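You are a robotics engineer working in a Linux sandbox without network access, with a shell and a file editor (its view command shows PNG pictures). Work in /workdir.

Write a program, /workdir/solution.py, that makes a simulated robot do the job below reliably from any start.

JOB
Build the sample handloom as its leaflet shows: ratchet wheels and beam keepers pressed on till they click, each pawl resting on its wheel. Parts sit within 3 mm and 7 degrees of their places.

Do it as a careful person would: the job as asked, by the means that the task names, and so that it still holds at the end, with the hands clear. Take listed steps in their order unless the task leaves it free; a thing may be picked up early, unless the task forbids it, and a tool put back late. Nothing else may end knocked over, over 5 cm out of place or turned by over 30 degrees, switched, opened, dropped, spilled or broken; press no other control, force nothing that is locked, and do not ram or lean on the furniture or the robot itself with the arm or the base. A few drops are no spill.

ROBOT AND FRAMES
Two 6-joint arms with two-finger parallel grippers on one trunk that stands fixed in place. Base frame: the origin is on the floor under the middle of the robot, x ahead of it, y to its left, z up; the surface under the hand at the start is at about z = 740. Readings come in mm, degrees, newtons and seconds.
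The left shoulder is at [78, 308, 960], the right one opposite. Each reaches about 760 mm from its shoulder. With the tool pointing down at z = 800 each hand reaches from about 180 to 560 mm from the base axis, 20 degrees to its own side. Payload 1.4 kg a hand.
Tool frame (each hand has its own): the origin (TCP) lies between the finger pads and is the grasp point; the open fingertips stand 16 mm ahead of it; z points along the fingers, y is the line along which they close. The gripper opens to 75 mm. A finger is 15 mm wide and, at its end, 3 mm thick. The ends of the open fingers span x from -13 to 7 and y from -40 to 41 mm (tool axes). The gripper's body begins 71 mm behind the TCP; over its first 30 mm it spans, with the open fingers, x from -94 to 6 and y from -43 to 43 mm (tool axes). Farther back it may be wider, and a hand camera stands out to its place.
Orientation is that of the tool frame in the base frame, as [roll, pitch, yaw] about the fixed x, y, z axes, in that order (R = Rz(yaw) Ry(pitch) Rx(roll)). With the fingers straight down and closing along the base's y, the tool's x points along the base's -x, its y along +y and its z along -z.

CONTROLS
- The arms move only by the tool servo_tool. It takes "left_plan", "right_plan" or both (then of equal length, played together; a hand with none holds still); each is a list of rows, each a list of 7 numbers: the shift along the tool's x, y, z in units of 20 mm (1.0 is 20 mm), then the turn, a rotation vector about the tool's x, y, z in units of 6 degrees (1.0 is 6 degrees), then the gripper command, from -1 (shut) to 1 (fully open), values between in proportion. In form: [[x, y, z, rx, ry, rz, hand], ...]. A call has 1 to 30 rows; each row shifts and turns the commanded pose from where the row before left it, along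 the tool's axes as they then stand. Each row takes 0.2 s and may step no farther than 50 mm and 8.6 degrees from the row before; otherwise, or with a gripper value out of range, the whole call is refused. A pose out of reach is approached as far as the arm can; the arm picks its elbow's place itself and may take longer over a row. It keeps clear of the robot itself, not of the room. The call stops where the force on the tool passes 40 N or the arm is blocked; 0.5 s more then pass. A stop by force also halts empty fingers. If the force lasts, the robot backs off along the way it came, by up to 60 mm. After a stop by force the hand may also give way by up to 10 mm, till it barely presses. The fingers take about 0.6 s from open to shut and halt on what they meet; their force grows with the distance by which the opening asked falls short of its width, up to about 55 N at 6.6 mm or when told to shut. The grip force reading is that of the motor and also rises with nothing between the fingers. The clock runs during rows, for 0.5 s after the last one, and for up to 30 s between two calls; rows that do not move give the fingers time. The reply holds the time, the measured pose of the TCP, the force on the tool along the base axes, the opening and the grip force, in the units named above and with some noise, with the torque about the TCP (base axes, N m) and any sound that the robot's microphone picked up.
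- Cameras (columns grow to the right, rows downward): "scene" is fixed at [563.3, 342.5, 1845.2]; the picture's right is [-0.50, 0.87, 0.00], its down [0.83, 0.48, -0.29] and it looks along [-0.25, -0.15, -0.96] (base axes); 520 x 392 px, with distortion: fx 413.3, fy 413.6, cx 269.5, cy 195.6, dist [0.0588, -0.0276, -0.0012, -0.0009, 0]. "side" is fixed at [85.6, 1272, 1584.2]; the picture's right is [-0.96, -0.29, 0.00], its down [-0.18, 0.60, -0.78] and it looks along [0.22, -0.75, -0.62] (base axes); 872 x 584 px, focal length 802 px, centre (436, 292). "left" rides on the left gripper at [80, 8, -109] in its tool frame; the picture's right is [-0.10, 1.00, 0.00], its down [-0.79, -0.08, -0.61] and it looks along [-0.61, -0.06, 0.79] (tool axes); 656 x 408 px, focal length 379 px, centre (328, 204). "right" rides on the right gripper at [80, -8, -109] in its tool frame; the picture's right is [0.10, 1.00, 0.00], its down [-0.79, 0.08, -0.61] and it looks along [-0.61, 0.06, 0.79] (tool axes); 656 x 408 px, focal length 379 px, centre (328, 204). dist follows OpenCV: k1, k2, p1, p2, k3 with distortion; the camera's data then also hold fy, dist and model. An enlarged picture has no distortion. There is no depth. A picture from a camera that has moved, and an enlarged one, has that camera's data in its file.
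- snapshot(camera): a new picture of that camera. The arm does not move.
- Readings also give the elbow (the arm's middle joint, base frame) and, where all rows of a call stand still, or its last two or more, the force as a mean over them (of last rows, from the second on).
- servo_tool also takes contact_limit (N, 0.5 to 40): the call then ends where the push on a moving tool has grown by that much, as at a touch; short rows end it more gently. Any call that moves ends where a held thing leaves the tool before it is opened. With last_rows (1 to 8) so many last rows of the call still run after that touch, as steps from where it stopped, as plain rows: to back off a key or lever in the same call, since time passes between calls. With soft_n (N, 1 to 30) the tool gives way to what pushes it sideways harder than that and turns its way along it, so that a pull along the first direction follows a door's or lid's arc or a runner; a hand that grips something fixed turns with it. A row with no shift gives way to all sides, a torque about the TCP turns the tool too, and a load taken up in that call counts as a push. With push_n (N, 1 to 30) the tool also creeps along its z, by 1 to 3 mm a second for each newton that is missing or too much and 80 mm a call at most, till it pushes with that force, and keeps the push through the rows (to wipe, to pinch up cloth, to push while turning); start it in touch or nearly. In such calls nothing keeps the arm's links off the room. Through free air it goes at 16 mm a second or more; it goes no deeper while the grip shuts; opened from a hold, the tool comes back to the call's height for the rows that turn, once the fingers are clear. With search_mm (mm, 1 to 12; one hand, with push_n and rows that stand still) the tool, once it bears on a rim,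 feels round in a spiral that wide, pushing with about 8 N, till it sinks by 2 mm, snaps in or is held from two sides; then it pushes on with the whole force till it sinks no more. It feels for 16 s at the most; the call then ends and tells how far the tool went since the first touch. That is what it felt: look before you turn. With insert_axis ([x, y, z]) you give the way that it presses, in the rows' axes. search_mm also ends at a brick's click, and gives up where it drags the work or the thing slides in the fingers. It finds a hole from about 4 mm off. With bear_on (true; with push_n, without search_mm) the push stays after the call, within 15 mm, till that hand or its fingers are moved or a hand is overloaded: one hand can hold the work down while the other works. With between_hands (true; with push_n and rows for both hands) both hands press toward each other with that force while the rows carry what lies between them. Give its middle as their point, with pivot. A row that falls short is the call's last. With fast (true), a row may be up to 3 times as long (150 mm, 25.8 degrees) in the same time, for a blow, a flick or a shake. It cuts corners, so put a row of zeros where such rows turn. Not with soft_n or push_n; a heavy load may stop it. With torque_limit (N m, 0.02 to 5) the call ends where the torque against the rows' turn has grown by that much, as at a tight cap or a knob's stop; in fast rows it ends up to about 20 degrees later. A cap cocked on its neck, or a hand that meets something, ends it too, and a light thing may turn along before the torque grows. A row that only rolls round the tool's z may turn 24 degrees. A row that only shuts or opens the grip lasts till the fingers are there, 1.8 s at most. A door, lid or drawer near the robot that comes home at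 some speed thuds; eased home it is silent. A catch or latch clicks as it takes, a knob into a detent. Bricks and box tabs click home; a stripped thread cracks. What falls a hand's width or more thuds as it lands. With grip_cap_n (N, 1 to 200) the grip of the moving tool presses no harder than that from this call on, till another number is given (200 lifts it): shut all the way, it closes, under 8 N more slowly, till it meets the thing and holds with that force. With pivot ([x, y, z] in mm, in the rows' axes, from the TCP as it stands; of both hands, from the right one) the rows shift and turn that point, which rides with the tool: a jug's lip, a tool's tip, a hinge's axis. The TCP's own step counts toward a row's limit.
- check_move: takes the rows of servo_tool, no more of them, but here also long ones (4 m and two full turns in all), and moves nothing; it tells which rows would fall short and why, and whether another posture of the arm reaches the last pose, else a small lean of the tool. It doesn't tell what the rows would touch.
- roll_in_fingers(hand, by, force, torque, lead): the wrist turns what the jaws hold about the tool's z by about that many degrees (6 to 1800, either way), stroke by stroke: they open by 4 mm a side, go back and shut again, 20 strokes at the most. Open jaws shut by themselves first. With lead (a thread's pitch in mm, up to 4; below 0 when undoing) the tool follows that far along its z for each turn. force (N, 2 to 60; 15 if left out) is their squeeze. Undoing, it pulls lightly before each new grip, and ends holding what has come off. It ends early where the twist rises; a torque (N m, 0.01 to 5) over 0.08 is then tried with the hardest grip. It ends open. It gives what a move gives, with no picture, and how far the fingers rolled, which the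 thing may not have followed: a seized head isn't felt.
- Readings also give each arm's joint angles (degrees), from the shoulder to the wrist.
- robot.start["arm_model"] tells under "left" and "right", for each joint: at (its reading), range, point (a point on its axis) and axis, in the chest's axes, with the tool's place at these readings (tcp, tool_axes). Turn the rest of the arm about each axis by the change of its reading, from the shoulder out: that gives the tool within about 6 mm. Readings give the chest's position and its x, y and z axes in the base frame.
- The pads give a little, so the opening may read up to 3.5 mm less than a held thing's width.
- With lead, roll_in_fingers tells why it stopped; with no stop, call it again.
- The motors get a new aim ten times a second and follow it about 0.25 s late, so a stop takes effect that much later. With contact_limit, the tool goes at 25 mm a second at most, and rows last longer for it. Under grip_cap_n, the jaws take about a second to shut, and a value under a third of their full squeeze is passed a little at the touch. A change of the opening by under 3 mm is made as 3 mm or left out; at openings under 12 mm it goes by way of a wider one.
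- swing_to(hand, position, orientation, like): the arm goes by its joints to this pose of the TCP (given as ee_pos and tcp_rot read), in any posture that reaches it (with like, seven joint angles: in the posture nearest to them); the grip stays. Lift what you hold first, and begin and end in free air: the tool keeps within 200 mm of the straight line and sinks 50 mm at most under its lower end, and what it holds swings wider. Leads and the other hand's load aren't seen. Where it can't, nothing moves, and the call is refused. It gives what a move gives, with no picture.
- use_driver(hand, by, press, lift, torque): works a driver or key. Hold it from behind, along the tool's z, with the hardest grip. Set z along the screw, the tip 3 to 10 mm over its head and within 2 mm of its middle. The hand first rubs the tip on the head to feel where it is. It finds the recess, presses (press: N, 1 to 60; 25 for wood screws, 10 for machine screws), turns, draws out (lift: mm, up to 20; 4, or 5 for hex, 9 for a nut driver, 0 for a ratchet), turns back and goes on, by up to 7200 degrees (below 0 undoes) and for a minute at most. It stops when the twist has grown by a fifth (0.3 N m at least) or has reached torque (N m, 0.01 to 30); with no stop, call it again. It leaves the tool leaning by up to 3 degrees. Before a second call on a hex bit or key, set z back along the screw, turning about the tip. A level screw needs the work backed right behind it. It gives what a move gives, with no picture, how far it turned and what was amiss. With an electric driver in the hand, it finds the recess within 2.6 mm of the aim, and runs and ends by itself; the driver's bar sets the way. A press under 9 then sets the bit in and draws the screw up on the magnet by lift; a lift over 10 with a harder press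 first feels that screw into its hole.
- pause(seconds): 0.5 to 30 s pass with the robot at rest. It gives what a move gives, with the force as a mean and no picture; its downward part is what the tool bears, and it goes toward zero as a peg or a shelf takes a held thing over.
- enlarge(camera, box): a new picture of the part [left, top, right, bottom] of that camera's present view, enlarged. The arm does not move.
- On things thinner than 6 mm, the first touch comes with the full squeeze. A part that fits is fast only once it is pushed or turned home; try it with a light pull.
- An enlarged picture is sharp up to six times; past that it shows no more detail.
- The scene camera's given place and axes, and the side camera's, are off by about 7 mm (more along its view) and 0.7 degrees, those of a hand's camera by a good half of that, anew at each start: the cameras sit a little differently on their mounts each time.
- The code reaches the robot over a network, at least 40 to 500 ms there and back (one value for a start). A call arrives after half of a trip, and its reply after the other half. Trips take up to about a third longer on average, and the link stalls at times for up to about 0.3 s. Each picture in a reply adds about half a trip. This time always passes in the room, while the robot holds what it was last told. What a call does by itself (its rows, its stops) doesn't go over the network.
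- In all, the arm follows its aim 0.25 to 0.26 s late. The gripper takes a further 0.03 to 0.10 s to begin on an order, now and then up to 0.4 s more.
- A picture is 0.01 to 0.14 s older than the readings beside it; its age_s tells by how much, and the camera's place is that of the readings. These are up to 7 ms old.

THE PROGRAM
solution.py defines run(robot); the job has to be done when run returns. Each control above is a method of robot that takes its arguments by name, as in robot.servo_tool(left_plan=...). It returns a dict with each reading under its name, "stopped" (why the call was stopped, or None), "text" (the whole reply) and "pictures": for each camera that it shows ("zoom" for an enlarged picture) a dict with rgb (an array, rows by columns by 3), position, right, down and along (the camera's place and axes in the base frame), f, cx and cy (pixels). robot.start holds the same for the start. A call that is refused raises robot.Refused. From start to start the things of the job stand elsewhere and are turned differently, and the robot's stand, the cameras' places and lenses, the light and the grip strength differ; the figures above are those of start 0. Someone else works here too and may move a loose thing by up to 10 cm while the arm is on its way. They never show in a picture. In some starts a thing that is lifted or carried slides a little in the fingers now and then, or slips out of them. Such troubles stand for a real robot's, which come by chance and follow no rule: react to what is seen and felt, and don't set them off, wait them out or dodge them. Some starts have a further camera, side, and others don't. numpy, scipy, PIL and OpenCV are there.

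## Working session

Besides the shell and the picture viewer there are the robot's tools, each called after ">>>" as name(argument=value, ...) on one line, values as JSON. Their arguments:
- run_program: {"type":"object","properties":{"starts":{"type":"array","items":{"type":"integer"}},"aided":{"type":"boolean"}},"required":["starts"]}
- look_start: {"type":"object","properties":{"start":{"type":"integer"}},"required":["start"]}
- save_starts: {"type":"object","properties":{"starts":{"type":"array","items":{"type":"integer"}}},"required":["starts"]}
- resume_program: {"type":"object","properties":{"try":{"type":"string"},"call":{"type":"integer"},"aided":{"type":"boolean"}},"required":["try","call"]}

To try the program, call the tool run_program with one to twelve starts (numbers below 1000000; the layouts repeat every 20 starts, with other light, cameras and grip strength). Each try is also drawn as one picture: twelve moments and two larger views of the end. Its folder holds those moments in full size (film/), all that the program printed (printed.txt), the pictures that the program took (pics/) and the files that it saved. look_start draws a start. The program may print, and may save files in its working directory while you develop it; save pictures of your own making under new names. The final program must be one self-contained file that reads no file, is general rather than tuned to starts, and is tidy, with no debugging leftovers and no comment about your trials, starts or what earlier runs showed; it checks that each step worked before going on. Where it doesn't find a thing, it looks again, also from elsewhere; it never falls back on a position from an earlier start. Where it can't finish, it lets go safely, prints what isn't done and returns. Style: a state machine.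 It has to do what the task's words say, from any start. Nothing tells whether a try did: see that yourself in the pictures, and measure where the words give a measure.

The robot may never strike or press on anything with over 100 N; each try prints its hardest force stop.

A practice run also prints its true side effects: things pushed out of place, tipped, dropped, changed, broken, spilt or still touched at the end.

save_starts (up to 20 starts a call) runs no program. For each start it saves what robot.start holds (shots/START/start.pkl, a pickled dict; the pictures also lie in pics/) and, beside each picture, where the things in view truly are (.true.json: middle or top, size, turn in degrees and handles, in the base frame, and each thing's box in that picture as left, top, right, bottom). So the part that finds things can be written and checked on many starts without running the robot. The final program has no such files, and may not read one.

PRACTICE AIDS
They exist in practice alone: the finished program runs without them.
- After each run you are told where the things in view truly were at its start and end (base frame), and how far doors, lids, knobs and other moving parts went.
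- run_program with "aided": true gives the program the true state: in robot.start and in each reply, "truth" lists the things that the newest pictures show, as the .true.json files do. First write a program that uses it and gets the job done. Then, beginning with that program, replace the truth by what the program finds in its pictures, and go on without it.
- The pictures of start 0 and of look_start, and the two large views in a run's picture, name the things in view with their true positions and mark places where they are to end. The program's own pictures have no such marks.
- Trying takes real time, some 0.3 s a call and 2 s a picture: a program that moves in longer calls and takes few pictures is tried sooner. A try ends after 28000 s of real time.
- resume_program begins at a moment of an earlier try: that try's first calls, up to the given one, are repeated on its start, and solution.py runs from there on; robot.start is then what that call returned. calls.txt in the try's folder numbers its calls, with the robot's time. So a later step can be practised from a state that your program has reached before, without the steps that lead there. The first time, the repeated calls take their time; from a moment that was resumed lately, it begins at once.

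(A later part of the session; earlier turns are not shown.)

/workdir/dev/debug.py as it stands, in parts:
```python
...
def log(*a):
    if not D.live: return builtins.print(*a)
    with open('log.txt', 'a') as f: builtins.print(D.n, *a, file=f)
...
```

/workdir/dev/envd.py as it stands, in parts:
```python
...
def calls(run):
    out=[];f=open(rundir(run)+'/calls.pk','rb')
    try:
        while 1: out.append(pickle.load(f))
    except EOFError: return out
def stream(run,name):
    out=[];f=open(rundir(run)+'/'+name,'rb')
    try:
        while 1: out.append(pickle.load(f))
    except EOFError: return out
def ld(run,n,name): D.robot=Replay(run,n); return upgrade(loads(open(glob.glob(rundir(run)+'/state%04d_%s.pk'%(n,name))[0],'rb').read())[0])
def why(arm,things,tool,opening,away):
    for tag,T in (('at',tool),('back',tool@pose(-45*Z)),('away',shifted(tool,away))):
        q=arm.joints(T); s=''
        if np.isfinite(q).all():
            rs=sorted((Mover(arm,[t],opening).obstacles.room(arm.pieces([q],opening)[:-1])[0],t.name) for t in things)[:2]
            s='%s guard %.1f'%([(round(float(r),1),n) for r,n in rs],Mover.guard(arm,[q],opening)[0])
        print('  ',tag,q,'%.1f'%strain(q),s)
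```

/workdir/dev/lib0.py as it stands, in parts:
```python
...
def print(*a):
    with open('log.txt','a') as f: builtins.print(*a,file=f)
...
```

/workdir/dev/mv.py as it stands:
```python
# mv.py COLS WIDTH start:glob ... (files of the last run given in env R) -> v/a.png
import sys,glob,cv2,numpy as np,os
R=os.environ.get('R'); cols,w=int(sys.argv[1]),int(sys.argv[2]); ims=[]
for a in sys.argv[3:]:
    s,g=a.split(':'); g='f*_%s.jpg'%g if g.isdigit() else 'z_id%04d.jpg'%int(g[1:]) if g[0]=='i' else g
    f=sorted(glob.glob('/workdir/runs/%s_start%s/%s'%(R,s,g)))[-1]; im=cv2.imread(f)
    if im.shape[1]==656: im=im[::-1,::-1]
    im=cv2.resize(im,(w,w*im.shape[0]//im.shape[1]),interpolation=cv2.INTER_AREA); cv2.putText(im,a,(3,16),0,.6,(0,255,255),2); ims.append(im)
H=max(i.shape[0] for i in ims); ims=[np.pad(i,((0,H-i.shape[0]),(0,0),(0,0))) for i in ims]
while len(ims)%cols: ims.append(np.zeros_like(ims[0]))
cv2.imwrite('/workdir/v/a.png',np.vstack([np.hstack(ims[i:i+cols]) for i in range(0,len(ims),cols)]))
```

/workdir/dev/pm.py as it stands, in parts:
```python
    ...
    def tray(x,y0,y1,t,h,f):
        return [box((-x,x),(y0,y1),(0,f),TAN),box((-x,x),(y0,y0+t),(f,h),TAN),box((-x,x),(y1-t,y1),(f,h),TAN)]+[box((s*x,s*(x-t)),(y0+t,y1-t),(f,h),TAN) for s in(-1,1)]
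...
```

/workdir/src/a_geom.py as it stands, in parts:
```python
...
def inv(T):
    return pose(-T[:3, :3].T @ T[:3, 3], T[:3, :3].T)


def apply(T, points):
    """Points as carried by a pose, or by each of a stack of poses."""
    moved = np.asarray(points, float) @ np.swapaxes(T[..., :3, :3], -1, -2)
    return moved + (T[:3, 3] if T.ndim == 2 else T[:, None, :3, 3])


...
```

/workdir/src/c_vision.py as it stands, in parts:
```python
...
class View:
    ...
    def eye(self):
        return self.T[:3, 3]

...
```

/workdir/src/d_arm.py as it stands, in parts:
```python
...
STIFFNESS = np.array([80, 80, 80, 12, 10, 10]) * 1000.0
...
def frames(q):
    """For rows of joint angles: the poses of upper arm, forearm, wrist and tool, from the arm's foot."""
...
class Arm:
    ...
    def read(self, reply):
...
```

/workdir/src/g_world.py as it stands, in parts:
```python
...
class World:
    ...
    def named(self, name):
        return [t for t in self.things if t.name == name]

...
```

View /workdir/v/a.png

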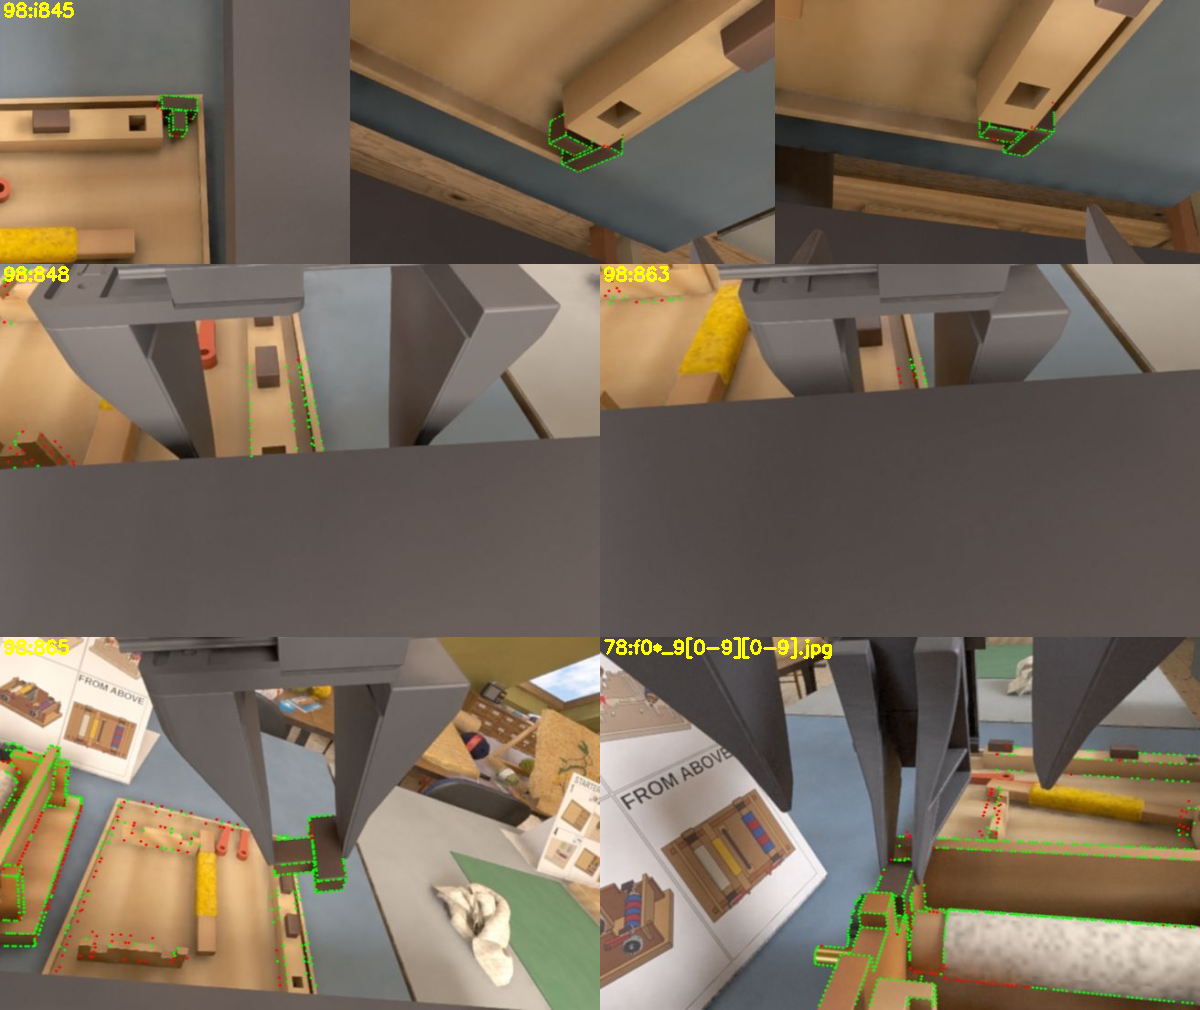

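```bash
cd /workdir && grep -v TEXT runs/051_start78/log.txt | awk '$1>=925 && $1<=960' | cut -c1-200 | head -20; cat > dev/t.py <<'E'
exec(open('/workdir/dev/envd.py').read())
for run,a,b in (('051_start98',859,864),('051_start78',936,952)):
    J={j[0]:j for j in stream(run,'joints.pk')}
    for c in calls(run):
        if a<=c[0]<=b:
            h='left' if 'left_plan' in c[2] else 'right'
            r=c[3]; p=c[2].get(h+'_plan')
            if p:
                print('  ',c[0],h,len(p),'open',r[h+'_opening'],r[h+'_ee_pos'],r[h+'_contact_force'],r.get('heard'),r['clock'], J[c[0]][2][-1],J[c[0]][3]-J[c[0]][2][-1], [l for l in r['text'].split('\n') if not l.startswith(('left','right','chest','clock','stops so'))])
b=ld('051_start98',848,'grasp'); w=b.world; tray=w.named('fittings tray')[0]; k=b.part
print(inv(tray.T)@k.T); print(apply(inv(tray.T)@k.T,k.shape.corners))
leg=b.legs[0]; print(inv(tray.T)@k.T@leg.tool, leg.opening)
why(leg.arm,[t for t in w.things if t is not k],k.T@leg.tool,leg.opening,45*Z)
E
python3 dev/t.py
```

```text
929    fit 139  sc 43 cam [ 1.3 -0.6 -0.6] 0.3 | fittings tray 0.83/159 [-0.5  0.5  0. ] 0.1 0.2s
930    ident 39s [(112, 121), (117, 126), (103, 110)]
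930    EXAMINE ('0.90', 'from', array([ 191.9, -127.8,  758.5]), 'to', array([ 192.6, -139.4,  756. ]), 'up', [0.17, 0.99, 0.0])
930 == plan keeper clock 1370 real 1255
930    PLAN keeper 16.5 [('left', 'pass'), ('right', 'place')]
930 == spot keeper clock 1370 real 1267
933    fit 140  sc 20 cam [ 1.3 -0.1 -1.3] 0.1 | keeper 0.00/0 [ 0.2 -0.5  0. ] 0.1 | fittings tray 0.90/68 [ 0.1 -0.3  0. ] 0.1 0.3s
933 == grasp keeper clock 1395 real 1274
941 == weigh keeper clock 1404 real 1280
942    fit 141  sc 7 cam [-1.7 -0.1  1.3] 0.2 | fittings tray 0.51/49 [1.4 0.1 0. ] 0.1 | keeper 0.00/0 [-1.8 -0.3  1.2] 0.2 0.7s
942    fit 142 W sc 6 cam [-2.3 -0.1 -0.8] 0.2 | fittings tray 0.45/42 [1.7 0.1 0. ] 0.1 | keeper 0.00/0 [-2.1 -0.2 -0.6] 0.2 0.7s
944    fit 143  sc 143 cam [ 4.8 -1.8  0.5] 0.5 | fittings tray 0.61/153 [-4.2  1.   0. ] 0.7 | base 0.69/113 [ 0.5 -0.8  0. ] 0.3 | plain side 0.76/33  | pinned side 0.75/55  | rail 0.88/85  | cloth 
944 == plan keeper clock 1410 real 1292
944    PLAN keeper 11.9 [('left', 'pass'), ('right', 'place')]
944 == offer keeper clock 1410 real 1297
946    fit 144  sc 53 cam [ 2.8 -0.6  0.1] 0.7 | fittings tray 0.99/77 [-0.7 -1.4  0. ] 0.2 | keeper 0.95/107 [ 3.8 -0.   1.7] 1.0 0.6s
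946 == spot keeper clock 1416 real 1301
949    fit 145  sc 17 cam [ 0.9 -0.2 -0. ] 0.1 | keeper 0.88/65 [-2.4  0.7  0.1] 2.1 0.5s
952    fit 146  sc 21 cam [-0.3  0.2 -0.1] 0.0 | keeper 0.98/66 [-1.5  0.1  0.3] 0.3 0.6s
952 == grasp keeper clock 1425 real 1309
   859 left 1 open 36.7 [194.2, -146.6, 781.5] [1.7, -3.2, 4.5] None 1260.9 [-67.7  56.9  67.   55.   -2.1  63.6] [ 0.  -0.2 -0.4  0.4 -0.  -0. ] []
   860 left 3 open 27.8 [193.7, -145.3, 781.0] [0.1, 1.0, 3.4] None 1262.3 [-67.7  56.9  67.   55.   -2.1  63.6] [ 0.  -0.1 -0.4  0.7 -0.1 -0. ] []
   861 left 1 open 27.8 [193.7, -145.3, 781.0] [0.7, 1.2, 4.3] None 1263.1 [-67.7  56.9  67.   55.   -2.1  63.6] [ 0.  -0.1 -0.4  0.7 -0.1 -0. ] []
   862 left 6 open 27.8 [192.6, -140.6, 800.0] [-2.8, 6.0, -3.4] None 1264.9 [-67.6  53.3  63.2  62.4  -2.1  63.5] [-0.1  2.4  1.2 -1.8  0.1 -0.4] []
   864 left 20 open 27.8 [137.4, 9.6, 1049.7] [-0.9, 0.7, 0.9] None 1270.2 [-67.6 -15.  105.   60.    0.   63.1] [ 0.2 -0.   1.4 -0.6 -0.1  0.1] []
   936 left 2 open 37.0 [191.3, -143.4, 780.1] [-0.7, 2.0, 0.9] None 1398.5 [-68.2  56.6  66.9  55.6  -1.6  63.5] [ 0.1 -0.4  0.8 -0.5  0.2 -0.3] []
   937 left 1 open 37.0 [190.6, -144.3, 779.4] [-1.7, 3.6, 0.4] None 1399.3 [-68.2  56.6  66.9  55.6  -1.6  63.5] [ 0.   0.   0.3 -0.2  0.   0.1] []
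   938 left 1 open 37.0 [190.5, -144.7, 780.1] [-0.9, 2.1, 0.2] None 1400.1 [-68.2  56.6  66.9  55.6  -1.6  63.5] [ 0.  -0.1  0.3 -0.2  0.1  0.2] []
   939 left 3 open 27.8 [190.4, -144.9, 780.1] [-0.1, -1.0, 0.3] None 1401.5 [-68.2  56.6  66.9  55.6  -1.6  63.5] [-0.  -0.1  0.3 -0.2  0.1  0.2] []
   940 left 1 open 27.8 [190.4, -144.9, 780.1] [1.1, -0.5, -0.2] None 1402.3 [-68.2  56.6  66.9  55.6  -1.6  63.5] [-0.  -0.1  0.3 -0.2  0.1  0.2] []
   941 left 6 open 27.8 [189.5, -139.5, 808.2] [1.7, -1.6, -4.3] None 1404.1 [-68.1  53.   63.   63.   -1.6  63.4] [-0.2  1.4  1.5 -1.4  0.6 -0. ] []
   943 left 20 open 27.8 [131.4, 7.0, 1056.1] [2.9, -3.1, 3.7] None 1409.7 [-68.3 -15.  105.   60.    0.   63.4] [-0.6 -0.2  0.4 -0.1  0.1  0.4] []
   945 left 12 open 27.8 [427.5, 54.0, 986.2] [-4.2, -0.4, 0.2] None 1416.0 [-15.8  10.1 120.1  -5.2 -41.5  53.1] [-0.1 -0.2 -0.4  0.8  0.3 -0.2] []
   947 right 3 open 74.5 [36.9, -580.5, 1042.1] [0.3, -0.3, -0.6] None 1417.5 [-95. -15. 105.  60.   0.   0.] [ 0.3  0.5  0.2 -0.7 -0.1 -0.1] []
   948 right 25 open 74.5 [385.7, -9.7, 1024.7] [-0.8, -0.3, 0.5] None 1423.2 [ 35.1  -6.6 135.3 -25.1  13.  -22.9] [-0.8 -0.6  0.   0.3  0.6 -0.1] []
   950 right 1 open 74.5 [380.6, -8.3, 1020.0] [1.4, 0.2, 0.6] None 1424.3 [ 36.5  -7.4 137.1 -27.2  11.  -21.7] [-0.9 -0.2  0.1  0.4  1.1 -0.2] []
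   951 right 1 open 74.5 [379.3, -5.9, 1021.2] [-0.3, -0.2, 0.1] None 1425.1 [ 36.5  -7.4 137.1 -27.2  11.  -21.7] [-0.4 -0.2  0.1  0.2  0.7 -0.2] []
[[  -1.     0.2   -0.  -139.5]
 [   0.    -0.    -1.  -112.5]
 [  -0.2   -1.     0.    14.9]
 [   0.     0.     0.     1. ]]
[[-126.1 -112.8   24.5]
 [-126.2 -124.3   24.6]
 [-123.7 -113.    10.2]
 [-123.8 -124.5   10.3]
 [-155.2 -112.6   19.7]
 [-155.3 -124.1   19.8]
 [-152.8 -112.8    5.4]
 [-152.9 -124.3    5.5]
 [-134.6  -95.8   21.4]
 [-134.7 -112.8   21.6]
 [-132.7  -95.9   10.1]
 [-132.9 -112.9   10.2]
 [-145.9  -95.7   19.5]
 [-146.1 -112.7   19.7]
 [-144.1  -95.8    8.2]
 [-144.2 -112.8    8.3]]
[[  -1.     0.    -0.  -139.4]
 [   0.     1.    -0.  -109.9]
 [   0.    -0.    -1.    31.9]
 [   0.     0.     0.     1. ]] 37.0
   at [-67.7  56.9  67.   55.   -2.1  63.6] 0.0 [(0.4, 'fittings tray'), (4.4, 'trunk')] guard 8.2
   back [-67.5  53.2  63.3  62.4  -2.1  63.4] 0.0 [(16.0, 'base'), (16.0, 'cloth beam')] guard 16.0
   away [-67.6  53.3  63.2  62.4  -2.1  63.5] 0.0 [(16.0, 'base'), (16.0, 'cloth beam')] guard 14.9
```

```bash
cd /workdir && cat > dev/t.py <<'E'
exec(open('/workdir/dev/envd.py').read())
import collections
out=collections.defaultdict(list)
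for d in sorted(glob.glob('/workdir/runs/05[01]_*')+glob.glob('/workdir/runs/049_*')):
    run=os.path.basename(d); L=open(d+'/log.txt').read().split('\n'); J={j[0]:j for j in stream(run,'joints.pk')}
    st=[(int(l.split()[0]),l.split()[2],' '.join(l.split('clock')[0].split()[3:])) for l in L if ' == ' in l]
    for k in range(2,len(st)-1):
        if st[k][1]=='grasp' and st[k+1][1]=='weigh' and st[k-2][1]=='plan':
            n=st[k+1][0]
            if n not in J: continue
            _,h,qs,q,F,_=J[n]; A,B=frames(np.array([qs[-1],q]))[3]; 
            tools=frames(np.vstack([q,q+np.eye(6)]))[3]; lev=np.degrees(tools[1:,:3,3]-tools[0,:3,3]); c=(lev.T/STIFFNESS@lev)[2,2]
            lag=A[2,3]-B[2,3]
            out[st[k][2]].append((round(lag,1),round(lag/c,1),round(c,1),F[2],run[1:3]+'_'+run[9:]))
for k,v in out.items():
    v.sort(reverse=True); print(k,len(v),'median',v[len(v)//2][0],[tuple(map(lambda x:x if isinstance(x,str) else float(x),x)) for x in v[:6 if k=='keeper' else 3]],'maxF',max(x[1] for x in v))
print(sorted([(float(x[1]),x[4]) for x in out['keeper']])[::-1][:10])
E
python3 dev/t.py
```

```text
plain side 36 median 11.6 [(21.7, 3.8, 5.8, -3.7, '49_58'), (20.1, 3.6, 5.6, -2.7, '51_96'), (19.6, 3.8, 5.2, -3.6, '51_78')] maxF 4.7
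pinned side 37 median 10.3 [(24.9, 3.6, 7.0, -2.8, '51_96'), (14.4, 4.4, 3.3, -3.4, '50_73'), (14.1, 4.4, 3.2, -2.7, '50_4')] maxF 4.6
post 88 median 4.1 [(10.5, 2.8, 3.8, -1.0, '51_78'), (9.2, 2.4, 3.8, -1.3, '51_98'), (8.5, 2.6, 3.3, -2.0, '50_4')] maxF 2.8
rail 68 median 6.2 [(9.4, 2.5, 3.8, -1.8, '49_45'), (9.2, 2.8, 3.3, -2.2, '50_74'), (8.7, 3.5, 2.5, -1.4, '51_95')] maxF 3.7
cloth beam 35 median 8.5 [(14.6, 2.5, 5.8, -2.2, '50_62'), (10.9, 3.2, 3.4, -3.4, '50_61'), (10.8, 3.6, 3.0, -2.4, '50_74')] maxF 3.9
warp beam 33 median 9.3 [(18.0, 2.5, 7.3, -2.4, '50_62'), (13.2, 2.7, 4.9, -3.2, '50_61'), (13.1, 3.2, 4.0, -2.0, '50_4')] maxF 3.4
wheel 66 median 3.1 [(8.7, 2.2, 3.9, -0.7, '49_50'), (7.9, 2.7, 2.9, -1.7, '49_52'), (7.4, 2.5, 2.9, -1.6, '49_43')] maxF 3.5
keeper 170 median 4.6 [(23.4, 7.3, 3.2, -3.4, '51_98'), (17.3, 5.5, 3.2, -4.3, '51_78'), (11.4, 7.7, 1.5, -7.9, '51_79'), (8.8, 4.7, 1.9, -3.2, '50_79'), (8.8, 1.3, 6.5, -0.8, '51_95'), (8.5, 1.6, 5.3, -1.1, '49_55')] maxF 7.7
pawl 55 median 5.1 [(7.2, 2.4, 2.9, -1.1, '51_73'), (7.1, 2.7, 2.7, -1.6, '49_45'), (7.0, 2.8, 2.5, -1.6, '50_74')] maxF 3.6
heddle 27 median 5.3 [(8.8, 2.9, 3.1, -2.6, '49_45'), (7.9, 2.8, 2.8, -0.9, '50_74'), (7.6, 3.0, 2.5, -1.7, '50_73')] maxF 3.3
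shuttle 28 median 7.3 [(11.3, 2.3, 4.9, -0.3, '50_69'), (9.9, 3.0, 3.3, -2.2, '50_63'), (9.6, 2.8, 3.4, -1.6, '49_50')] maxF 3.0
[(7.7, '51_79'), (7.3, '51_98'), (5.5, '51_78'), (4.7, '50_79'), (3.1, '50_77'), (3.0, '51_89'), (2.9, '51_73'), (2.8, '51_73'), (2.8, '50_79'), (2.8, '49_47')]
```

```bash
cd /workdir && grep -v TEXT runs/051_start79/log.txt | grep -E "== (grasp|weigh|search) keeper|EXAMINE|SETB|PLAN keeper" | cut -c1-160 | sed -n 1,30p; cat > dev/t2.py <<'E'
exec(open('/workdir/dev/envd.py').read())
def mv(run,a,b):
    J={j[0]:j for j in stream(run,'joints.pk')}
    for c in calls(run):
        if a<=c[0]<=b:
            h='left' if 'left_plan' in c[2] else 'right'
            r=c[3]; p=c[2].get(h+'_plan')
            if p: print('  ',c[0],h,len(p),'open',r[h+'_opening'],r[h+'_ee_pos'],r[h+'_contact_force'],r.get('heard') or '', *((J[c[0]][2][-1],J[c[0]][3]-J[c[0]][2][-1]) if c[0] in J else ()),r.get('stopped') or '')
if __name__=='__main__': mv(sys.argv[1],int(sys.argv[2]),int(sys.argv[3]))
E
cp dev/t2.py dev/cl.py
```

```text
34    PLAN keeper 9.5 [('right', 'put down')]
34    PLAN keeper 7.7 [('right', 'put down')]
34    PLAN keeper 1.3 [('right', 'place')]
34    PLAN keeper 7.7 [('right', 'put down')]
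34    PLAN keeper 9.2 [('right', 'put down')]
34    PLAN keeper 2.7 [('right', 'place')]
34    PLAN keeper 7.7 [('right', 'put down')]
34    PLAN keeper 4.1 [('right', 'place')]
874    PLAN keeper 9.3 [('right', 'put down')]
879 == grasp keeper clock 1372 real 1139
886 == weigh keeper clock 1383 real 1144
887    PLAN keeper 7.5 [('right', 'put down')]
902    PLAN keeper 0.5 [('left', 'place')]
907 == grasp keeper clock 1420 real 1180
916 == weigh keeper clock 1434 real 1186
917    PLAN keeper 0.2 [('left', 'place')]
975    PLAN keeper 2.8 [('right', 'place')]
981 == grasp keeper clock 1531 real 1288
990 == weigh keeper clock 1544 real 1293
991    PLAN keeper 1.9 [('right', 'place')]
1051    PLAN keeper 7.7 [('right', 'put down')]
1055    SETBACK the keeper is not where it was
1059 == search keeper clock 1655 real 1408
1071    EXAMINE ('0.23', 'from', array([ 334.6, -290.1,  766.9]), 'to', array([ 331.7, -275.7,  776.7]), 'up', [-0.94, 0.07, 0.34])
1079    EXAMINE ('0.91', 'from', array([ 432.3, -289.9,  762.2]), 'to', array([ 430. , -290.7,  763. ]), 'up', [0.01, 0.01, 1.0])
1079    PLAN keeper 8.3 [('right', 'put down')]
1086 == grasp keeper clock 1732 real 1586
1095 == weigh keeper clock 1745 real 1593
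1096    PLAN keeper 7.2 [('right', 'put down')]
1111    PLAN keeper 0.7 [('left', 'place')]
```

```bash
cd /workdir && grep -v TEXT runs/051_start79/log.txt | grep -E "== (grasp|weigh|search) keeper|EXAMINE|SETB|PLAN keeper" | cut -c1-160 | sed -n 31,50p; n=$(grep "== weigh keeper" runs/051_start79/log.txt | sed -n 6p | cut -d' ' -f1); python3 dev/cl.py 051_start79 $((n-10)) $((n+2)); echo; grep -v TEXT runs/051_start99/log.txt | grep -E "== (grasp|weigh|search) keeper|EXAMINE|SETB|PLAN keeper" | cut -c1-160 | tail -22
```

```text
1115 == grasp keeper clock 1784 real 1627
1126 == weigh keeper clock 1799 real 1633
1127    PLAN keeper 0.2 [('left', 'place')]
1189    PLAN keeper 4.5 [('right', 'place')]
1193    SETBACK the keeper is not where it was
1197 == search keeper clock 1907 real 1732
1209    EXAMINE ('-0.19', 'from', array([ 398.7, -284.7,  767. ]), 'to', array([ 400.5, -277.9,  764.1]), 'up', [-0.03, 0.82, -0.56])
1219    EXAMINE ('0.29', 'from', array([ 262.9, -270. ,  779.5]), 'to', array([ 265.9, -268.4,  781.6]), 'up', [0.88, 0.15, 0.45])
1251    EXAMINE ('0.91', 'from', array([170. , -53.1, 752.8]), 'to', array([168.8, -52.6, 753.8]), 'up', [0.01, -1.0, 0.01])
1251    PLAN keeper 19.6 [('right', 'pass'), ('left', 'place')]
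1259 == grasp keeper clock 2078 real 2026
1265 == weigh keeper clock 2087 real 2029
1268    PLAN keeper 8.1 [('right', 'pass'), ('left', 'place')]
1276 == grasp keeper clock 2105 real 2049
1283 == weigh keeper clock 2115 real 2054
1284    PLAN keeper 0.6 [('left', 'place')]
   1255 right 20 open 36.8 [188.2, -65.8, 814.8] [1.1, 1.1, 0.7]  [ 48.   21.2 123.   41.2   9.7 -51.3] [-0.   0.1 -0.4  0.2 -0.1 -0.1] 
   1257 right 1 open 36.8 [188.4, -66.5, 812.3] [1.6, 1.9, -0.5]  [ 47.8  21.3 123.5  40.6   9.7 -51.1] [ 0.1  0.2 -0.5  0.2 -0.2 -0.2] 
   1258 right 1 open 36.8 [186.4, -67.9, 810.7] [0.5, -1.3, 0.2]  [ 47.8  21.3 123.5  40.6   9.7 -51.1] [ 0.1  0.2  0.  -0.1 -0.1 -0.3] 
   1260 right 3 open 36.8 [186.4, -68.0, 810.6] [0.4, 0.1, -0.5]  [ 47.8  21.3 123.5  40.6   9.7 -51.1] [ 0.1  0.2  0.  -0.2 -0.1 -0.2] 
   1261 right 3 open 36.8 [183.6, -67.4, 784.3] [0.0, -0.5, 1.5]  [ 48.5  25.4 125.5  34.4   9.7 -52. ] [-0.1  0.2 -0.2  0.1 -0.   0.3] 
   1262 right 2 open 36.8 [180.0, -66.9, 766.2] [1.0, -0.2, 1.4]  [ 49.   28.3 126.7  30.3   9.7 -52.5] [ 0.1  0.2 -0.  -0.1 -0.1  0.1] 
   1263 right 3 open 28.0 [178.9, -67.2, 765.7] [0.2, 0.3, 0.4]  [ 49.   28.3 126.7  30.3   9.7 -52.5] [ 0.2  0.1  0.3 -0.4 -0.1  0. ] 
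   1264 right 1 open 28.0 [178.9, -67.2, 765.7] [0.3, -0.2, 0.2]  [ 49.   28.3 126.7  30.3   9.7 -52.5] [ 0.2  0.1  0.3 -0.4 -0.1  0. ] 
   1265 right 6 open 28.0 [178.7, -68.3, 800.4] [0.3, 3.3, -7.9]  [ 49.   20.8 124.2  40.3   9.7 -52.5] [ 0.2  1.7  1.  -2.2 -0.3 -0.1] 
   1267 right 12 open 28.0 [225.9, -55.2, 1048.7] [-0.2, -1.2, -3.3]  [ 49.2 -15.  105.   60.    0.  -52.6] [-0.2  0.1  0.9 -0.7  0.3  0.3] 

1064    SETBACK the keeper is not where it was
1068 == search keeper clock 1584 real 1483
1080    EXAMINE ('0.21', 'from', array([ 402.4, -304.4,  767. ]), 'to', array([ 404.1, -296.9,  763.8]), 'up', [-0.03, -0.21, 0.98])
1090    EXAMINE ('0.31', 'from', array([ 259.6, -275.4,  779.5]), 'to', array([ 268.1, -279. ,  777.9]), 'up', [0.84, 0.15, 0.52])
1098    EXAMINE ('0.42', 'from', array([ 327.8, -282.5,  779.5]), 'to', array([ 334.1, -293.5,  767.9]), 'up', [0.22, 0.3, -0.93])
1118    EXAMINE ('0.00', 'from', array([216.5, 391.8, 783.8]), 'to', array([216.5, 391.8, 783.8]), 'up', [0.0, 0.0, 1.0])
1119    EXAMINE ('0.00', 'from', array([179.9, -52.9, 758.5]), 'to', array([179.9, -52.9, 758.5]), 'up', [0.88, 0.0, 0.47])
1126    EXAMINE ('0.38', 'from', array([455.7, 393.8, 783.8]), 'to', array([449.7, 397.4, 784.7]), 'up', [0.03, -0.22, 0.98])
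1138    EXAMINE ('0.87', 'from', array([171.8, -69.1, 757.2]), 'to', array([172.5, -63.2, 754. ]), 'up', [0.02, -1.0, 0.01])
1138    PLAN keeper 12.6 [('right', 'pass'), ('left', 'place')]
1146 == grasp keeper clock 1794 real 1886
1154    SETBACK the fingers missed the keeper
1161 == search keeper clock 1813 real 1895
1178    EXAMINE ('0.89', 'from', array([171.2, -66.8, 754. ]), 'to', array([169.6, -85.4, 757.8]), 'up', [0.01, 0.01, -1.0])
1178    PLAN keeper inf []
1178    PLAN keeper 29.7 [('right', 'pass'), ('left', 'place')]
1183 == grasp keeper clock 1875 real 1973
1190 == weigh keeper clock 1885 real 1978
1191    PLAN keeper 7.5 [('right', 'pass'), ('left', 'place')]
1196 == grasp keeper clock 1899 real 2000
1206 == weigh keeper clock 1913 real 2006
1207    PLAN keeper 0.4 [('left', 'place')]
```

```bash
cd /workdir && R=051 python3 dev/mv.py 2 600 79:1256 79:1266 79:1268 99:1146;  grep -v TEXT runs/051_start79/log.txt | awk '$1>=1251 && $1<=1270' | cut -c1-200; python3 dev/cl.py 051_start99 1143 1160;  python3 dev/cl.py 051_start99 1184 1192
```

```text
1251    ident 23s [(101, 107), (131, 138), (124, 138)]
1251    EXAMINE ('0.91', 'from', array([170. , -53.1, 752.8]), 'to', array([168.8, -52.6, 753.8]), 'up', [0.01, -1.0, 0.01])
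1251 == plan keeper clock 2044 real 2002
1251    PLAN keeper 19.6 [('right', 'pass'), ('left', 'place')]
1251 == spot keeper clock 2044 real 2008
1256    fit 169  sc 85 cam [-0.1 -1.1  2.3] 0.0 | keeper 0.00/0 [-0.1 -2.6  0. ] 0.0 | fittings tray 0.55/112 [-0.2 -2.7  0. ] 0.0 | base 0.71/122  | warp beam 1.00/14  | wheel 0.90/107  1.5s
1259    fit 170  sc 74 cam [-0.5 -0.8  0.6] 0.2 | keeper 0.00/0 [0.3 0.  0. ] 0.1 | fittings tray 0.58/90 [ 0.1 -0.2  0. ] 0.1 | base 0.80/114  | warp beam 0.75/16  | wheel 0.99/81  0.8s
1259 == grasp keeper clock 2078 real 2026
1265 == weigh keeper clock 2087 real 2029
1266    fit 171  sc 38 cam [-0.9 -0.8  0.3] 0.4 | fittings tray 1.00/6 [ 0.7 -0.3  0. ] 0.1 | base 0.86/106 [0.2 0.4 0. ] 0.0 | warp beam 0.62/8  | wheel 0.98/43  | keeper 0.00/0 [-1.  -0.1  0.3] 0.4 
1268    fit 172  sc 380 cam [ 1.3  5.7 -2.1] 0.9 | fittings tray 0.68/161 [0.7 0.9 0. ] 0.1 | base 0.85/101 [-1.9 -0.2  0. ] 0.1 | frame tray 0.87/134  | plain side 0.77/110  | pinned side 0.84/146  |
1268 == plan keeper clock 2091 real 2039
1268    PLAN keeper 8.1 [('right', 'pass'), ('left', 'place')]
1268 == offer keeper clock 2091 real 2040
1270    fit 173  sc 61 cam [-0.4 -0.4 -0.9] 0.2 | plain side 0.88/69 [ 0.9 -1.3  0. ] 0.2 | warp beam 0.93/14 [ 0.8 -1.1 -0. ] 0.1 | keeper 0.93/121 [-0.2  0.  -1.3] 0.7 0.5s
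1270 == spot keeper clock 2096 real 2043
   1144 right 1 open 74.8 [184.9, -64.3, 815.0] [-0.2, -0.4, 2.0]  [ 48.5  21.2 123.3  40.8   9.  -51.4] [ 0.3 -0.4 -0.2  0.2  0.5 -0.3] 
   1145 right 1 open 74.8 [184.9, -66.4, 813.2] [0.4, -1.1, 0.7]  [ 48.5  21.2 123.3  40.8   9.  -51.4] [ 0.2 -0.1 -0.1  0.3  0.1 -0.4] 
   1147 right 3 open 36.9 [184.7, -66.7, 813.1] [0.0, -0.5, 0.5]  [ 48.5  21.2 123.3  40.8   9.  -51.4] [ 0.2 -0.1 -0.   0.2  0.2 -0.1] 
   1148 right 3 open 36.9 [181.2, -68.5, 786.7] [0.3, -2.0, 1.9]  [ 49.   24.9 125.8  34.7   9.2 -52.1] [-0.1 -0.1  0.1  0.  -0.1  0.5] 
   1149 right 2 open 36.9 [180.3, -60.4, 773.4] [1.9, 0.9, 4.1]  [ 49.5  27.7 127.   30.5   9.3 -52.6] [ 0.  -0.5 -0.8  0.2  1.   0.3] 
   1150 right 1 open 37.0 [181.0, -60.9, 773.1] [1.7, 1.6, 6.1]  [ 49.5  27.7 127.   30.5   9.3 -52.6] [-0.1 -0.6 -0.6 -0.1  0.9  0.1] 
   1151 right 1 open 37.0 [180.5, -61.4, 772.7] [-1.1, -1.6, 8.5]  [ 49.5  27.7 127.   30.5   9.3 -52.6] [-0.1 -0.7 -0.3 -0.4  0.8 -0.1] 
   1152 right 1 open 37.0 [180.1, -61.4, 772.6] [0.4, 0.0, 9.4]  [ 49.5  27.7 127.   30.5   9.3 -52.6] [ 0.  -0.7 -0.3 -0.3  0.7 -0.3] 
   1153 right 1 open 37.0 [180.3, -61.5, 772.6] [2.7, 1.7, 10.8]  [ 49.5  27.7 127.   30.5   9.3 -52.6] [-0.  -0.5 -0.5 -0.   0.7 -0.2] 
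   1154 right 3 open 13.9 [178.6, -66.8, 765.5] [-0.2, 0.2, 9.1]  [ 49.5  27.7 127.   30.5   9.3 -52.6] [-0.1  0.7 -0.  -0.6  0.  -0.5] 
   1155 left 1 open 74.5 [35.1, 573.7, 1045.0] [1.2, -0.7, -1.7]  [ 95.  -15.5 105.3  60.1  -0.2  -0.2] [ 0.3 -0.5  0.4 -0.   0.1  0.1] 
   1156 left 3 open 74.5 [35.4, 573.7, 1045.0] [1.0, 0.4, 0.7]  [ 95.  -15.5 105.3  60.1  -0.2  -0.2] [ 0.2 -0.5  0.4 -0.   0.   0.1] 
   1157 right 1 open 13.9 [178.7, -67.7, 765.6] [0.3, 0.5, 8.9]  [ 49.4  28.4 127.   29.9   9.3 -53.1] [-0.1  0.1 -0.2  0.4 -0.   0.1] 
   1158 right 3 open 13.9 [178.4, -67.5, 765.6] [0.6, 2.5, 9.0]  [ 49.4  28.4 127.   29.9   9.3 -53.1] [-0.1  0.1 -0.1  0.4 -0.  -0.1] 
   1159 right 3 open 22.1 [177.9, -69.9, 764.1] [1.5, 0.8, 8.1]  [ 49.4  28.4 127.   29.9   9.3 -53.1] [ 0.   0.2  0.1  0.3 -0.6 -0.1] 
   1160 right 5 open 22.1 [175.4, -82.8, 792.2] [0.1, 0.2, -1.3]  [ 48.5  22.4 123.9  39.2   9.2 -52.1] [ 0.6  1.9  1.5  0.5 -2.1 -0.5] 
   1184 right 3 open 21.6 [202.9, -84.9, 822.4] [0.2, -0.2, -0.2]  [ 37.9  35.4 108.9  59.2  20.3 -35.7] [ 0.2  0.1 -0.3 -0.  -0.3 -0. ] 
   1185 right 3 open 21.6 [189.8, -82.6, 799.7] [4.2, 1.4, -1.8]  [ 39.6  37.5 112.6  52.8  21.4 -37.5] [ 0.1 -0.2 -0.3  0.3 -0.5  0. ] 
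   1186 right 1 open 21.6 [188.0, -83.2, 798.0] [-1.1, -1.1, 1.8]  [ 39.6  37.5 112.6  52.8  21.4 -37.5] [ 0.1 -0.1  0.3 -0.3 -0.1 -0.1] 
   1187 right 2 open 21.6 [180.0, -82.5, 784.1] [0.0, -0.5, 0.4]  [ 40.7  39.  114.9  48.6  21.8 -38.6] [-0.1 -0.5  0.4 -0.3 -0.1 -0.1] 
   1188 right 3 open 10.7 [179.2, -83.0, 783.7] [-0.6, -0.7, 1.0]  [ 40.7  39.  114.9  48.6  21.8 -38.6] [-0.1 -0.3  0.3 -0.1 -0.  -0.1] 
   1189 right 1 open 10.7 [179.2, -83.0, 783.7] [-0.2, -0.8, 0.4]  [ 40.7  39.  114.9  48.6  21.8 -38.6] [-0.1 -0.3  0.3 -0.1 -0.  -0.1] 
   1190 right 6 open 10.7 [178.2, -82.6, 821.9] [1.3, 0.1, -3.3]  [ 40.6  31.9 113.4  57.1  21.8 -38.5] [ 0.3  0.8  0.5 -1.1 -0.2 -0.4] 
   1192 right 29 open 10.7 [387.1, 8.2, 935.8] [-0.1, -0.5, 0.4]  [ 35.4   8.  138.7 -35.9  30.2  37. ] [ 0.2 -0.1 -0.2  0.4 -0.2 -0.1] 
```

View /workdir/v/a.png

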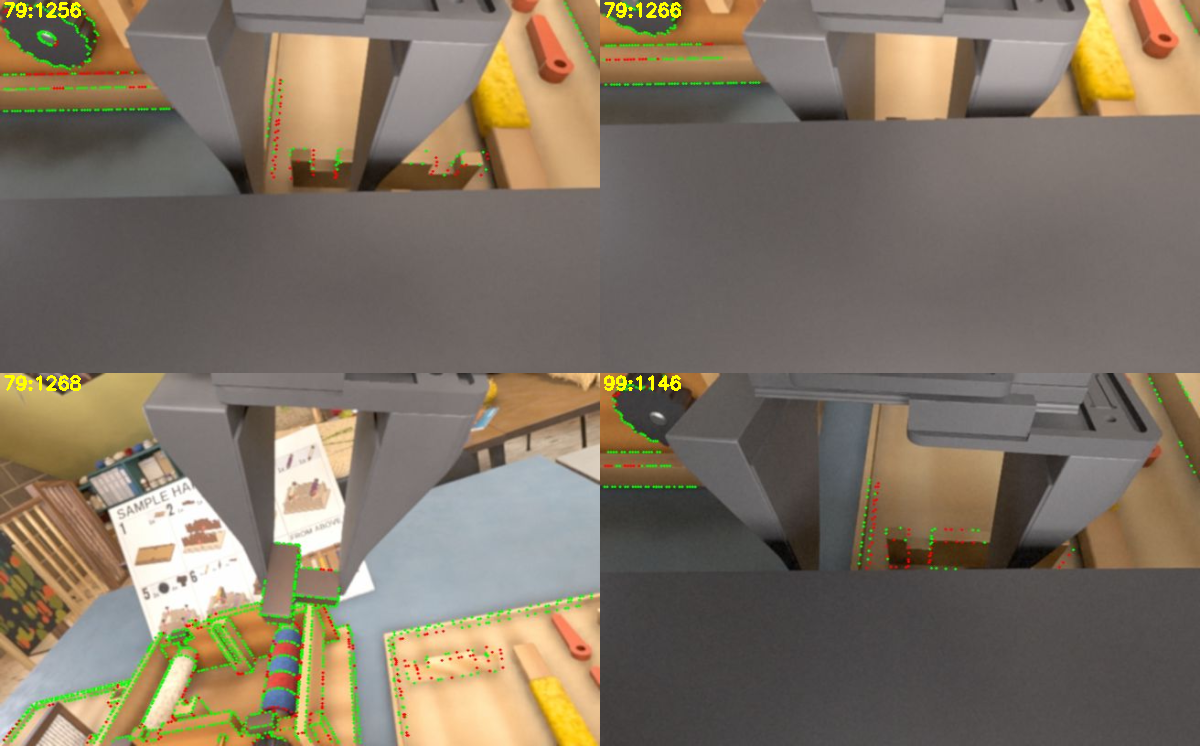

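```bash
cd /workdir && cat src/c_vision.py | sed -n 1,250p
```

```text
# ---------------------------------------------------------------- seeing

class Thing:
    """A shape with a pose in the base frame; holder is the tray or base that it rests on."""

    def __init__(self, name, shape, T, holder=None):
        self.name, self.shape, self.T, self.holder = name, shape, T, holder


class View:
    """A picture with the pose T of its camera (x right, y down, z ahead). screens holds what hides things in it alone."""

    def __init__(self, picture, T):
        self.T, self.f, self.screens = T, picture['f'], []
        self.centre = np.array([picture['cx'], picture['cy']]) - 0.5
        self.rgb = cv2.GaussianBlur(picture['rgb'].astype(np.float32), (0, 0), 0.7)
        self.size = np.array(self.rgb.shape[1::-1])

    @property
    def eye(self):
        return self.T[:3, 3]

    def project(self, points):
        local = (np.asarray(points, float) - self.eye) @ self.T[:3, :3]
        return self.centre + self.f * local[..., :2] / np.maximum(local[..., 2:], 1.0), local[..., 2]

    def rays(self, pixels):
        flat_part = (np.asarray(pixels, float) - self.centre) / self.f
        return np.concatenate([flat_part, np.ones_like(flat_part[..., :1])], -1) @ self.T[:3, :3].T

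    def on_level(self, pixels, z):
        rays = self.rays(pixels)
        return self.eye + rays * (z - self.eye[2]) / rays[..., 2:]

    def shows(self, pixels, border=3):
        return ((pixels > border) & (pixels < self.size - 1 - border)).all(-1)

    def sample(self, pixels):
        return cv2.remap(self.rgb, pixels.astype(np.float32), None, cv2.INTER_LINEAR,
                         borderMode=cv2.BORDER_REPLICATE)


def cast(eye, rays, things, grow=lambda thing: 0.0):
    """For each ray: where it first meets one of the things, and the colour there."""
    nearest, colours = np.full(len(rays), np.inf), np.zeros(len(rays), int)
    ways = unit(rays)
    for thing in things:
        R = thing.T[:3, :3]
        local_eye = (eye - thing.T[:3, 3]) @ R
        to_middle = R @ (thing.shape.middle - local_eye)
        near = np.flatnonzero(to_middle @ to_middle - (ways @ to_middle) ** 2 < (thing.shape.reach + 3) ** 2)
        if len(near):
            at, solid = thing.shape.hit(local_eye, rays[near] @ R, grow(thing))
            closer = (at < nearest[near]) & (at > 0)
            nearest[near[closer]] = at[closer]
            colours[near[closer]] = np.array([s.colour for s in thing.shape.solids])[solid[closer]]
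    return nearest, colours


def chroma(rgb):
    """Hue and saturation as two numbers that shadows hardly change."""
    logs = np.log(rgb + 6.0)
    return logs[..., 1:] - logs[..., :1]


def likeness(rgb, colour):
    """From 0 to 1: how well rgb fits a colour of the palette."""
    model = PALETTE[colour]
    off = chroma(rgb) - model[..., :2]
    first = (off * model[..., 2:4]).sum(-1)
    second = (off * model[..., 4:6]).sum(-1)
    return np.exp(-0.5 * (first ** 2 + second ** 2))


def vote(rgb, colour):
    """The likeness of each pixel of a picture to a colour; a pale or a dark one must stand out as such, too."""
    light = np.log((rgb.mean(2) + 5) / (np.median(rgb.mean(2)) + 5))
    return likeness(rgb, colour) * (np.clip(4 * SHADES[colour] * light - 0.6, 0, 1) if colour in SHADES else 1)


class Freedom:
    """An uncertain motion of some things and views; each column of basis is one sigma of it."""

    def __init__(self, members, pivot, shift, tilt, axes=np.eye(3)):
        self.members, self.pivot = list(members), np.array(pivot, float)
        sigmas = np.r_[np.broadcast_to(shift, 3), np.radians(np.broadcast_to(tilt, 3))]
        self.basis, self.moved = (np.kron(np.eye(2), axes) * sigmas)[:, sigmas > 0], np.zeros(6)

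    def since(self, T):
        """Counts the motion from a pose of the first member."""
        self.moved = untwist(self.members[0].T @ inv(T), self.pivot)
        return self

    @property
    def amounts(self):
        return np.linalg.pinv(self.basis) @ self.moved

    def move(self, amounts):
        motion, self.moved = twist(self.basis @ amounts, self.pivot), self.moved + self.basis @ amounts
        for member in self.members:
            member.T = motion @ member.T

    def speeds(self, points):
        """How each point moves with each column: points by 3 by columns."""
        arms = (points - self.pivot)[:, None, :]
        return (self.basis[:3].T + np.cross(self.basis[3:].T, arms)).transpose(0, 2, 1)


class Marks:
    """Points on the edges of one thing that a view shows, and the edges found across them."""

    PEAKS = 6

    def __init__(self, view, thing, scene, most):
        self.view, self.thing, self.scene = view, thing, scene + view.screens
        points, tangents = thing.shape.outline(apply(inv(thing.T), view.eye))
        points, tangents = apply(thing.T, points), tangents @ thing.T[:3, :3].T
        pixels, depth = view.project(points)
        ahead = view.project(points + 0.1 * tangents)[0] - pixels
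        pace = np.linalg.norm(ahead, axis=1) * 10 * thing.shape.spacing
        keep = np.flatnonzero((depth > 40) & view.shows(pixels) & (pace > 0.25 * thing.shape.spacing * view.f / depth))
        keep = keep[(keep * 0.618034) % 1 < pace[keep] / 4]
        keep = keep[(keep * 0.414214) % 1 < 3 * most / max(len(keep), 1)]
        first = cast(view.eye, points[keep] - view.eye, self.scene, lambda t: -0.1 if t is thing else t.shape.fringe)[0]
        keep = keep[first > 1 - 1.0 / depth[keep]]
        keep = keep[(keep * 0.732051) % 1 < most / max(len(keep), 1)]
        self.points, self.pixels, self.depth = points[keep], pixels[keep], depth[keep]
        self.tangent = unit(ahead[keep]) if len(keep) else ahead[keep]
        self.normal = self.tangent[:, ::-1] * [-1, 1]
        self.noise = np.hypot(0.6, 0.2 * view.f / self.depth)

    def pull(self):
        """Pixels across the edge for each mm that a point moves."""
        back = -(self.normal * (self.pixels - self.view.centre)).sum(1, keepdims=True)
        return np.hstack([self.normal * self.view.f, back]) / self.depth[:, None] @ self.view.T[:3, :3].T

    def slopes(self, freedoms):
        pull, columns = self.pull(), []
        for freedom in freedoms:
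            sign = (self.thing in freedom.members) - (self.view in freedom.members)
            columns.append(sign * np.einsum('ni,nik->nk', pull, freedom.speeds(self.points)))
        return np.hstack(columns)

    def search(self, reach):
        """Finds the likeliest edges up to so many pixels to either side of each point."""
        view, reach = self.view, reach.astype(int)[:, None] + 4
        steps = np.arange(-reach.max(), reach.max() + 1)
        line = self.pixels[:, None] + steps[:, None] * self.normal[:, None]
        rgb = sum(view.sample(line + k * self.tangent[:, None]) for k in (-3, -1, 1, 3)) / 4
        change = np.linalg.norm(rgb[:, 2:] - rgb[:, :-2], axis=2)
        strength = (change / (rgb[:, 1:-1].mean(2) + 30))[:, 2:-2]
        left, middle, right = change[:, 1:-3], change[:, 2:-2], change[:, 3:-1]
        weight = strength ** 2 / (strength ** 2 + 0.07 ** 2) * (0.7 + 0.3 * np.minimum(strength / 0.4, 1))
        weight *= (middle > left) & (middle >= right) & view.shows(line[:, 3:-3]) & (np.abs(steps[3:-3]) < reach - 2)
        self.sides = [cast(view.eye, view.rays(self.pixels + k * self.normal), self.scene)[1] for k in (-2.5, 2.5)]
        for colours, beside in zip(self.sides, (rgb[:, :-6], rgb[:, 6:])):
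            weight *= 0.12 + 0.88 * likeness(beside, colours[:, None])
        offset = steps[3:-3] + 0.5 * (left - right) / np.minimum(left - 2 * middle + right, -1e-3)
        best = np.argsort(-weight * (1.3 - np.abs(steps[3:-3]) / reach), axis=1)[:, :self.PEAKS]
        self.offsets, self.weights = (np.take_along_axis(a, best, 1) for a in (offset, weight))


class Fit:
    """Moves the freedoms till the things' edges lie on the edges in the views.

    scene holds everything that may hide an edge; support tells afterwards, for each thing, the share
    of its edge points that found an edge, and count how many of them were in view."""

    ALIKE = 5.0

    def __init__(self, views, things, scene, freedoms, starts=48, most=260):
        self.freedoms = freedoms
        self.cuts = np.cumsum([0] + [f.basis.shape[1] for f in freedoms])
        self.amounts, self.spread = np.concatenate([f.amounts for f in freedoms]), np.eye(self.cuts[-1])
        self.support, self.count, self.score = dict.fromkeys(things, 0.0), dict.fromkeys(things, 0), 0.0
        for scale, tries in ((1.0, starts), (0.25, starts // 4), (0.0, 0)):
            self.marks = [m for m in (Marks(v, t, scene, most) for v in views for t in things) if len(m.points)]
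            if self.marks:
                self.settle(scale, tries + 1)

    def settle(self, scale, tries):
        slopes = [m.slopes(self.freedoms) for m in self.marks]
        for marks, J in zip(self.marks, slopes):
            doubt = np.linalg.norm(J, axis=1)
            marks.search(np.clip(3 * scale * np.maximum(doubt, np.percentile(doubt, 85)) + 4 * marks.noise.mean(), 5, 110))
        J = np.vstack(slopes)
        offsets, weights, noise = (np.concatenate([getattr(m, a) for m in self.marks]).astype(np.float32)
                                   for a in ('offsets', 'weights', 'noise'))
        doubt = scale * np.linalg.norm(J, axis=1)

        def match(steps, width):
            miss = offsets - (steps @ J.T).astype(np.float32)[:, :, None]
            near = weights * np.exp(-0.5 * np.minimum((miss / width[:, None].astype(np.float32)) ** 2, 50))
            total = near.sum(2)
            merit = np.log1p(near.max(2) / 0.15).sum(1) / self.ALIKE - 0.5 * ((self.amounts + steps) ** 2).sum(1)
            return (near * miss).sum(2) / (total + 1e-9), total / (total + 0.15), merit

        steps = np.random.default_rng(0).normal(size=(8 * tries, J.shape[1])) * scale
        steps = steps[np.argsort(-match(steps, noise + 0.3 * doubt)[2])[:tries]]
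        steps[0] = 0
        for stage, share in enumerate((0.35, 0.25, 0.18, 0.12, 0.08, 0.05, 0.03, 0.015, 0, 0, 0)):
            width = 1.3 * noise + share * doubt
            miss, trust, merit = match(steps, width)
            if stage in (4, 7):
                best = np.argsort(-merit)[:max(1, len(steps) // 2)]
                steps, miss, trust = steps[best], miss[best], trust[best]
            weighted = (trust / (self.ALIKE * (0.7 * width) ** 2))[:, None, :] * J.T
            firm = weighted @ J + np.eye(J.shape[1])
            steps = steps + np.linalg.solve(firm, weighted @ miss[:, :, None] - (self.amounts + steps)[:, :, None])[..., 0]
        miss, trust, merit = match(steps, 1.3 * noise)
        best = merit.argmax()
        self.amounts, self.spread, self.score = self.amounts + steps[best], np.linalg.inv(firm[best]), merit[best]
        for freedom, amounts in zip(self.freedoms, np.split(steps[best], self.cuts[1:-1])):
            freedom.move(amounts)
        cuts = np.cumsum([len(m.points) for m in self.marks])[:-1]
        for marks, misses, trusts in zip(self.marks, np.split(miss[best], cuts), np.split(trust[best], cuts)):
            marks.miss, marks.trust = misses, trusts
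        for thing in self.support:
            found = np.concatenate([m.trust > 0.55 for m in self.marks if m.thing is thing] + [[]])
            self.support[thing], self.count[thing] = found.sum() / max(len(found), 1), len(found)

    def hides(self, thing):
        """Whether too little of a thing is in view to tell anything by."""
        return self.count[thing] < 25

    def share(self, things):
        """The support of some things together."""
        return sum(self.support[t] * self.count[t] for t in things) / max(sum(self.count[t] for t in things), 1)

    def shares(self, thing, least):
        """The support of a thing in each view that shows at least so many of its edge points."""
        return {m.view: (m.trust > 0.55).mean() for m in self.marks if m.thing is thing and len(m.trust) >= least}


def stencil(group, T, eye, level, cell, half):
    """The colours of a group of shapes at the pose T, as the eye sees them against a level, round T."""
    labels = np.zeros((2 * half + 1, 2 * half + 1), np.uint8)
    solids = [(apply(T @ local, s.corners), s.colour) for shape, local in group for s in shape.solids]
    for corners, colour in sorted(solids, key=lambda s: s[0][:, 2].max()):
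        cells = ((eye + (corners - eye) * (level - eye[2]) / (corners[:, 2:] - eye[2]) - T[:3, 3])[:, :2] / cell + half)
        cv2.fillConvexPoly(labels, cv2.convexHull((cells * 8).astype(np.int32)), int(colour), shift=3)
    return labels


def hunt(view, group, screens, centre, span, cell, yaws, count):
    """Scores and poses of the likeliest places, by its colours, of a group of shapes that stands level.

    It is sought up to span from centre in x and y, wherever the screens don't hide the view."""
    corners = np.vstack([apply(local, shape.corners) for shape, local in group])
    half = int(1.25 * np.linalg.norm(corners, axis=1).max() / cell) + 4
```

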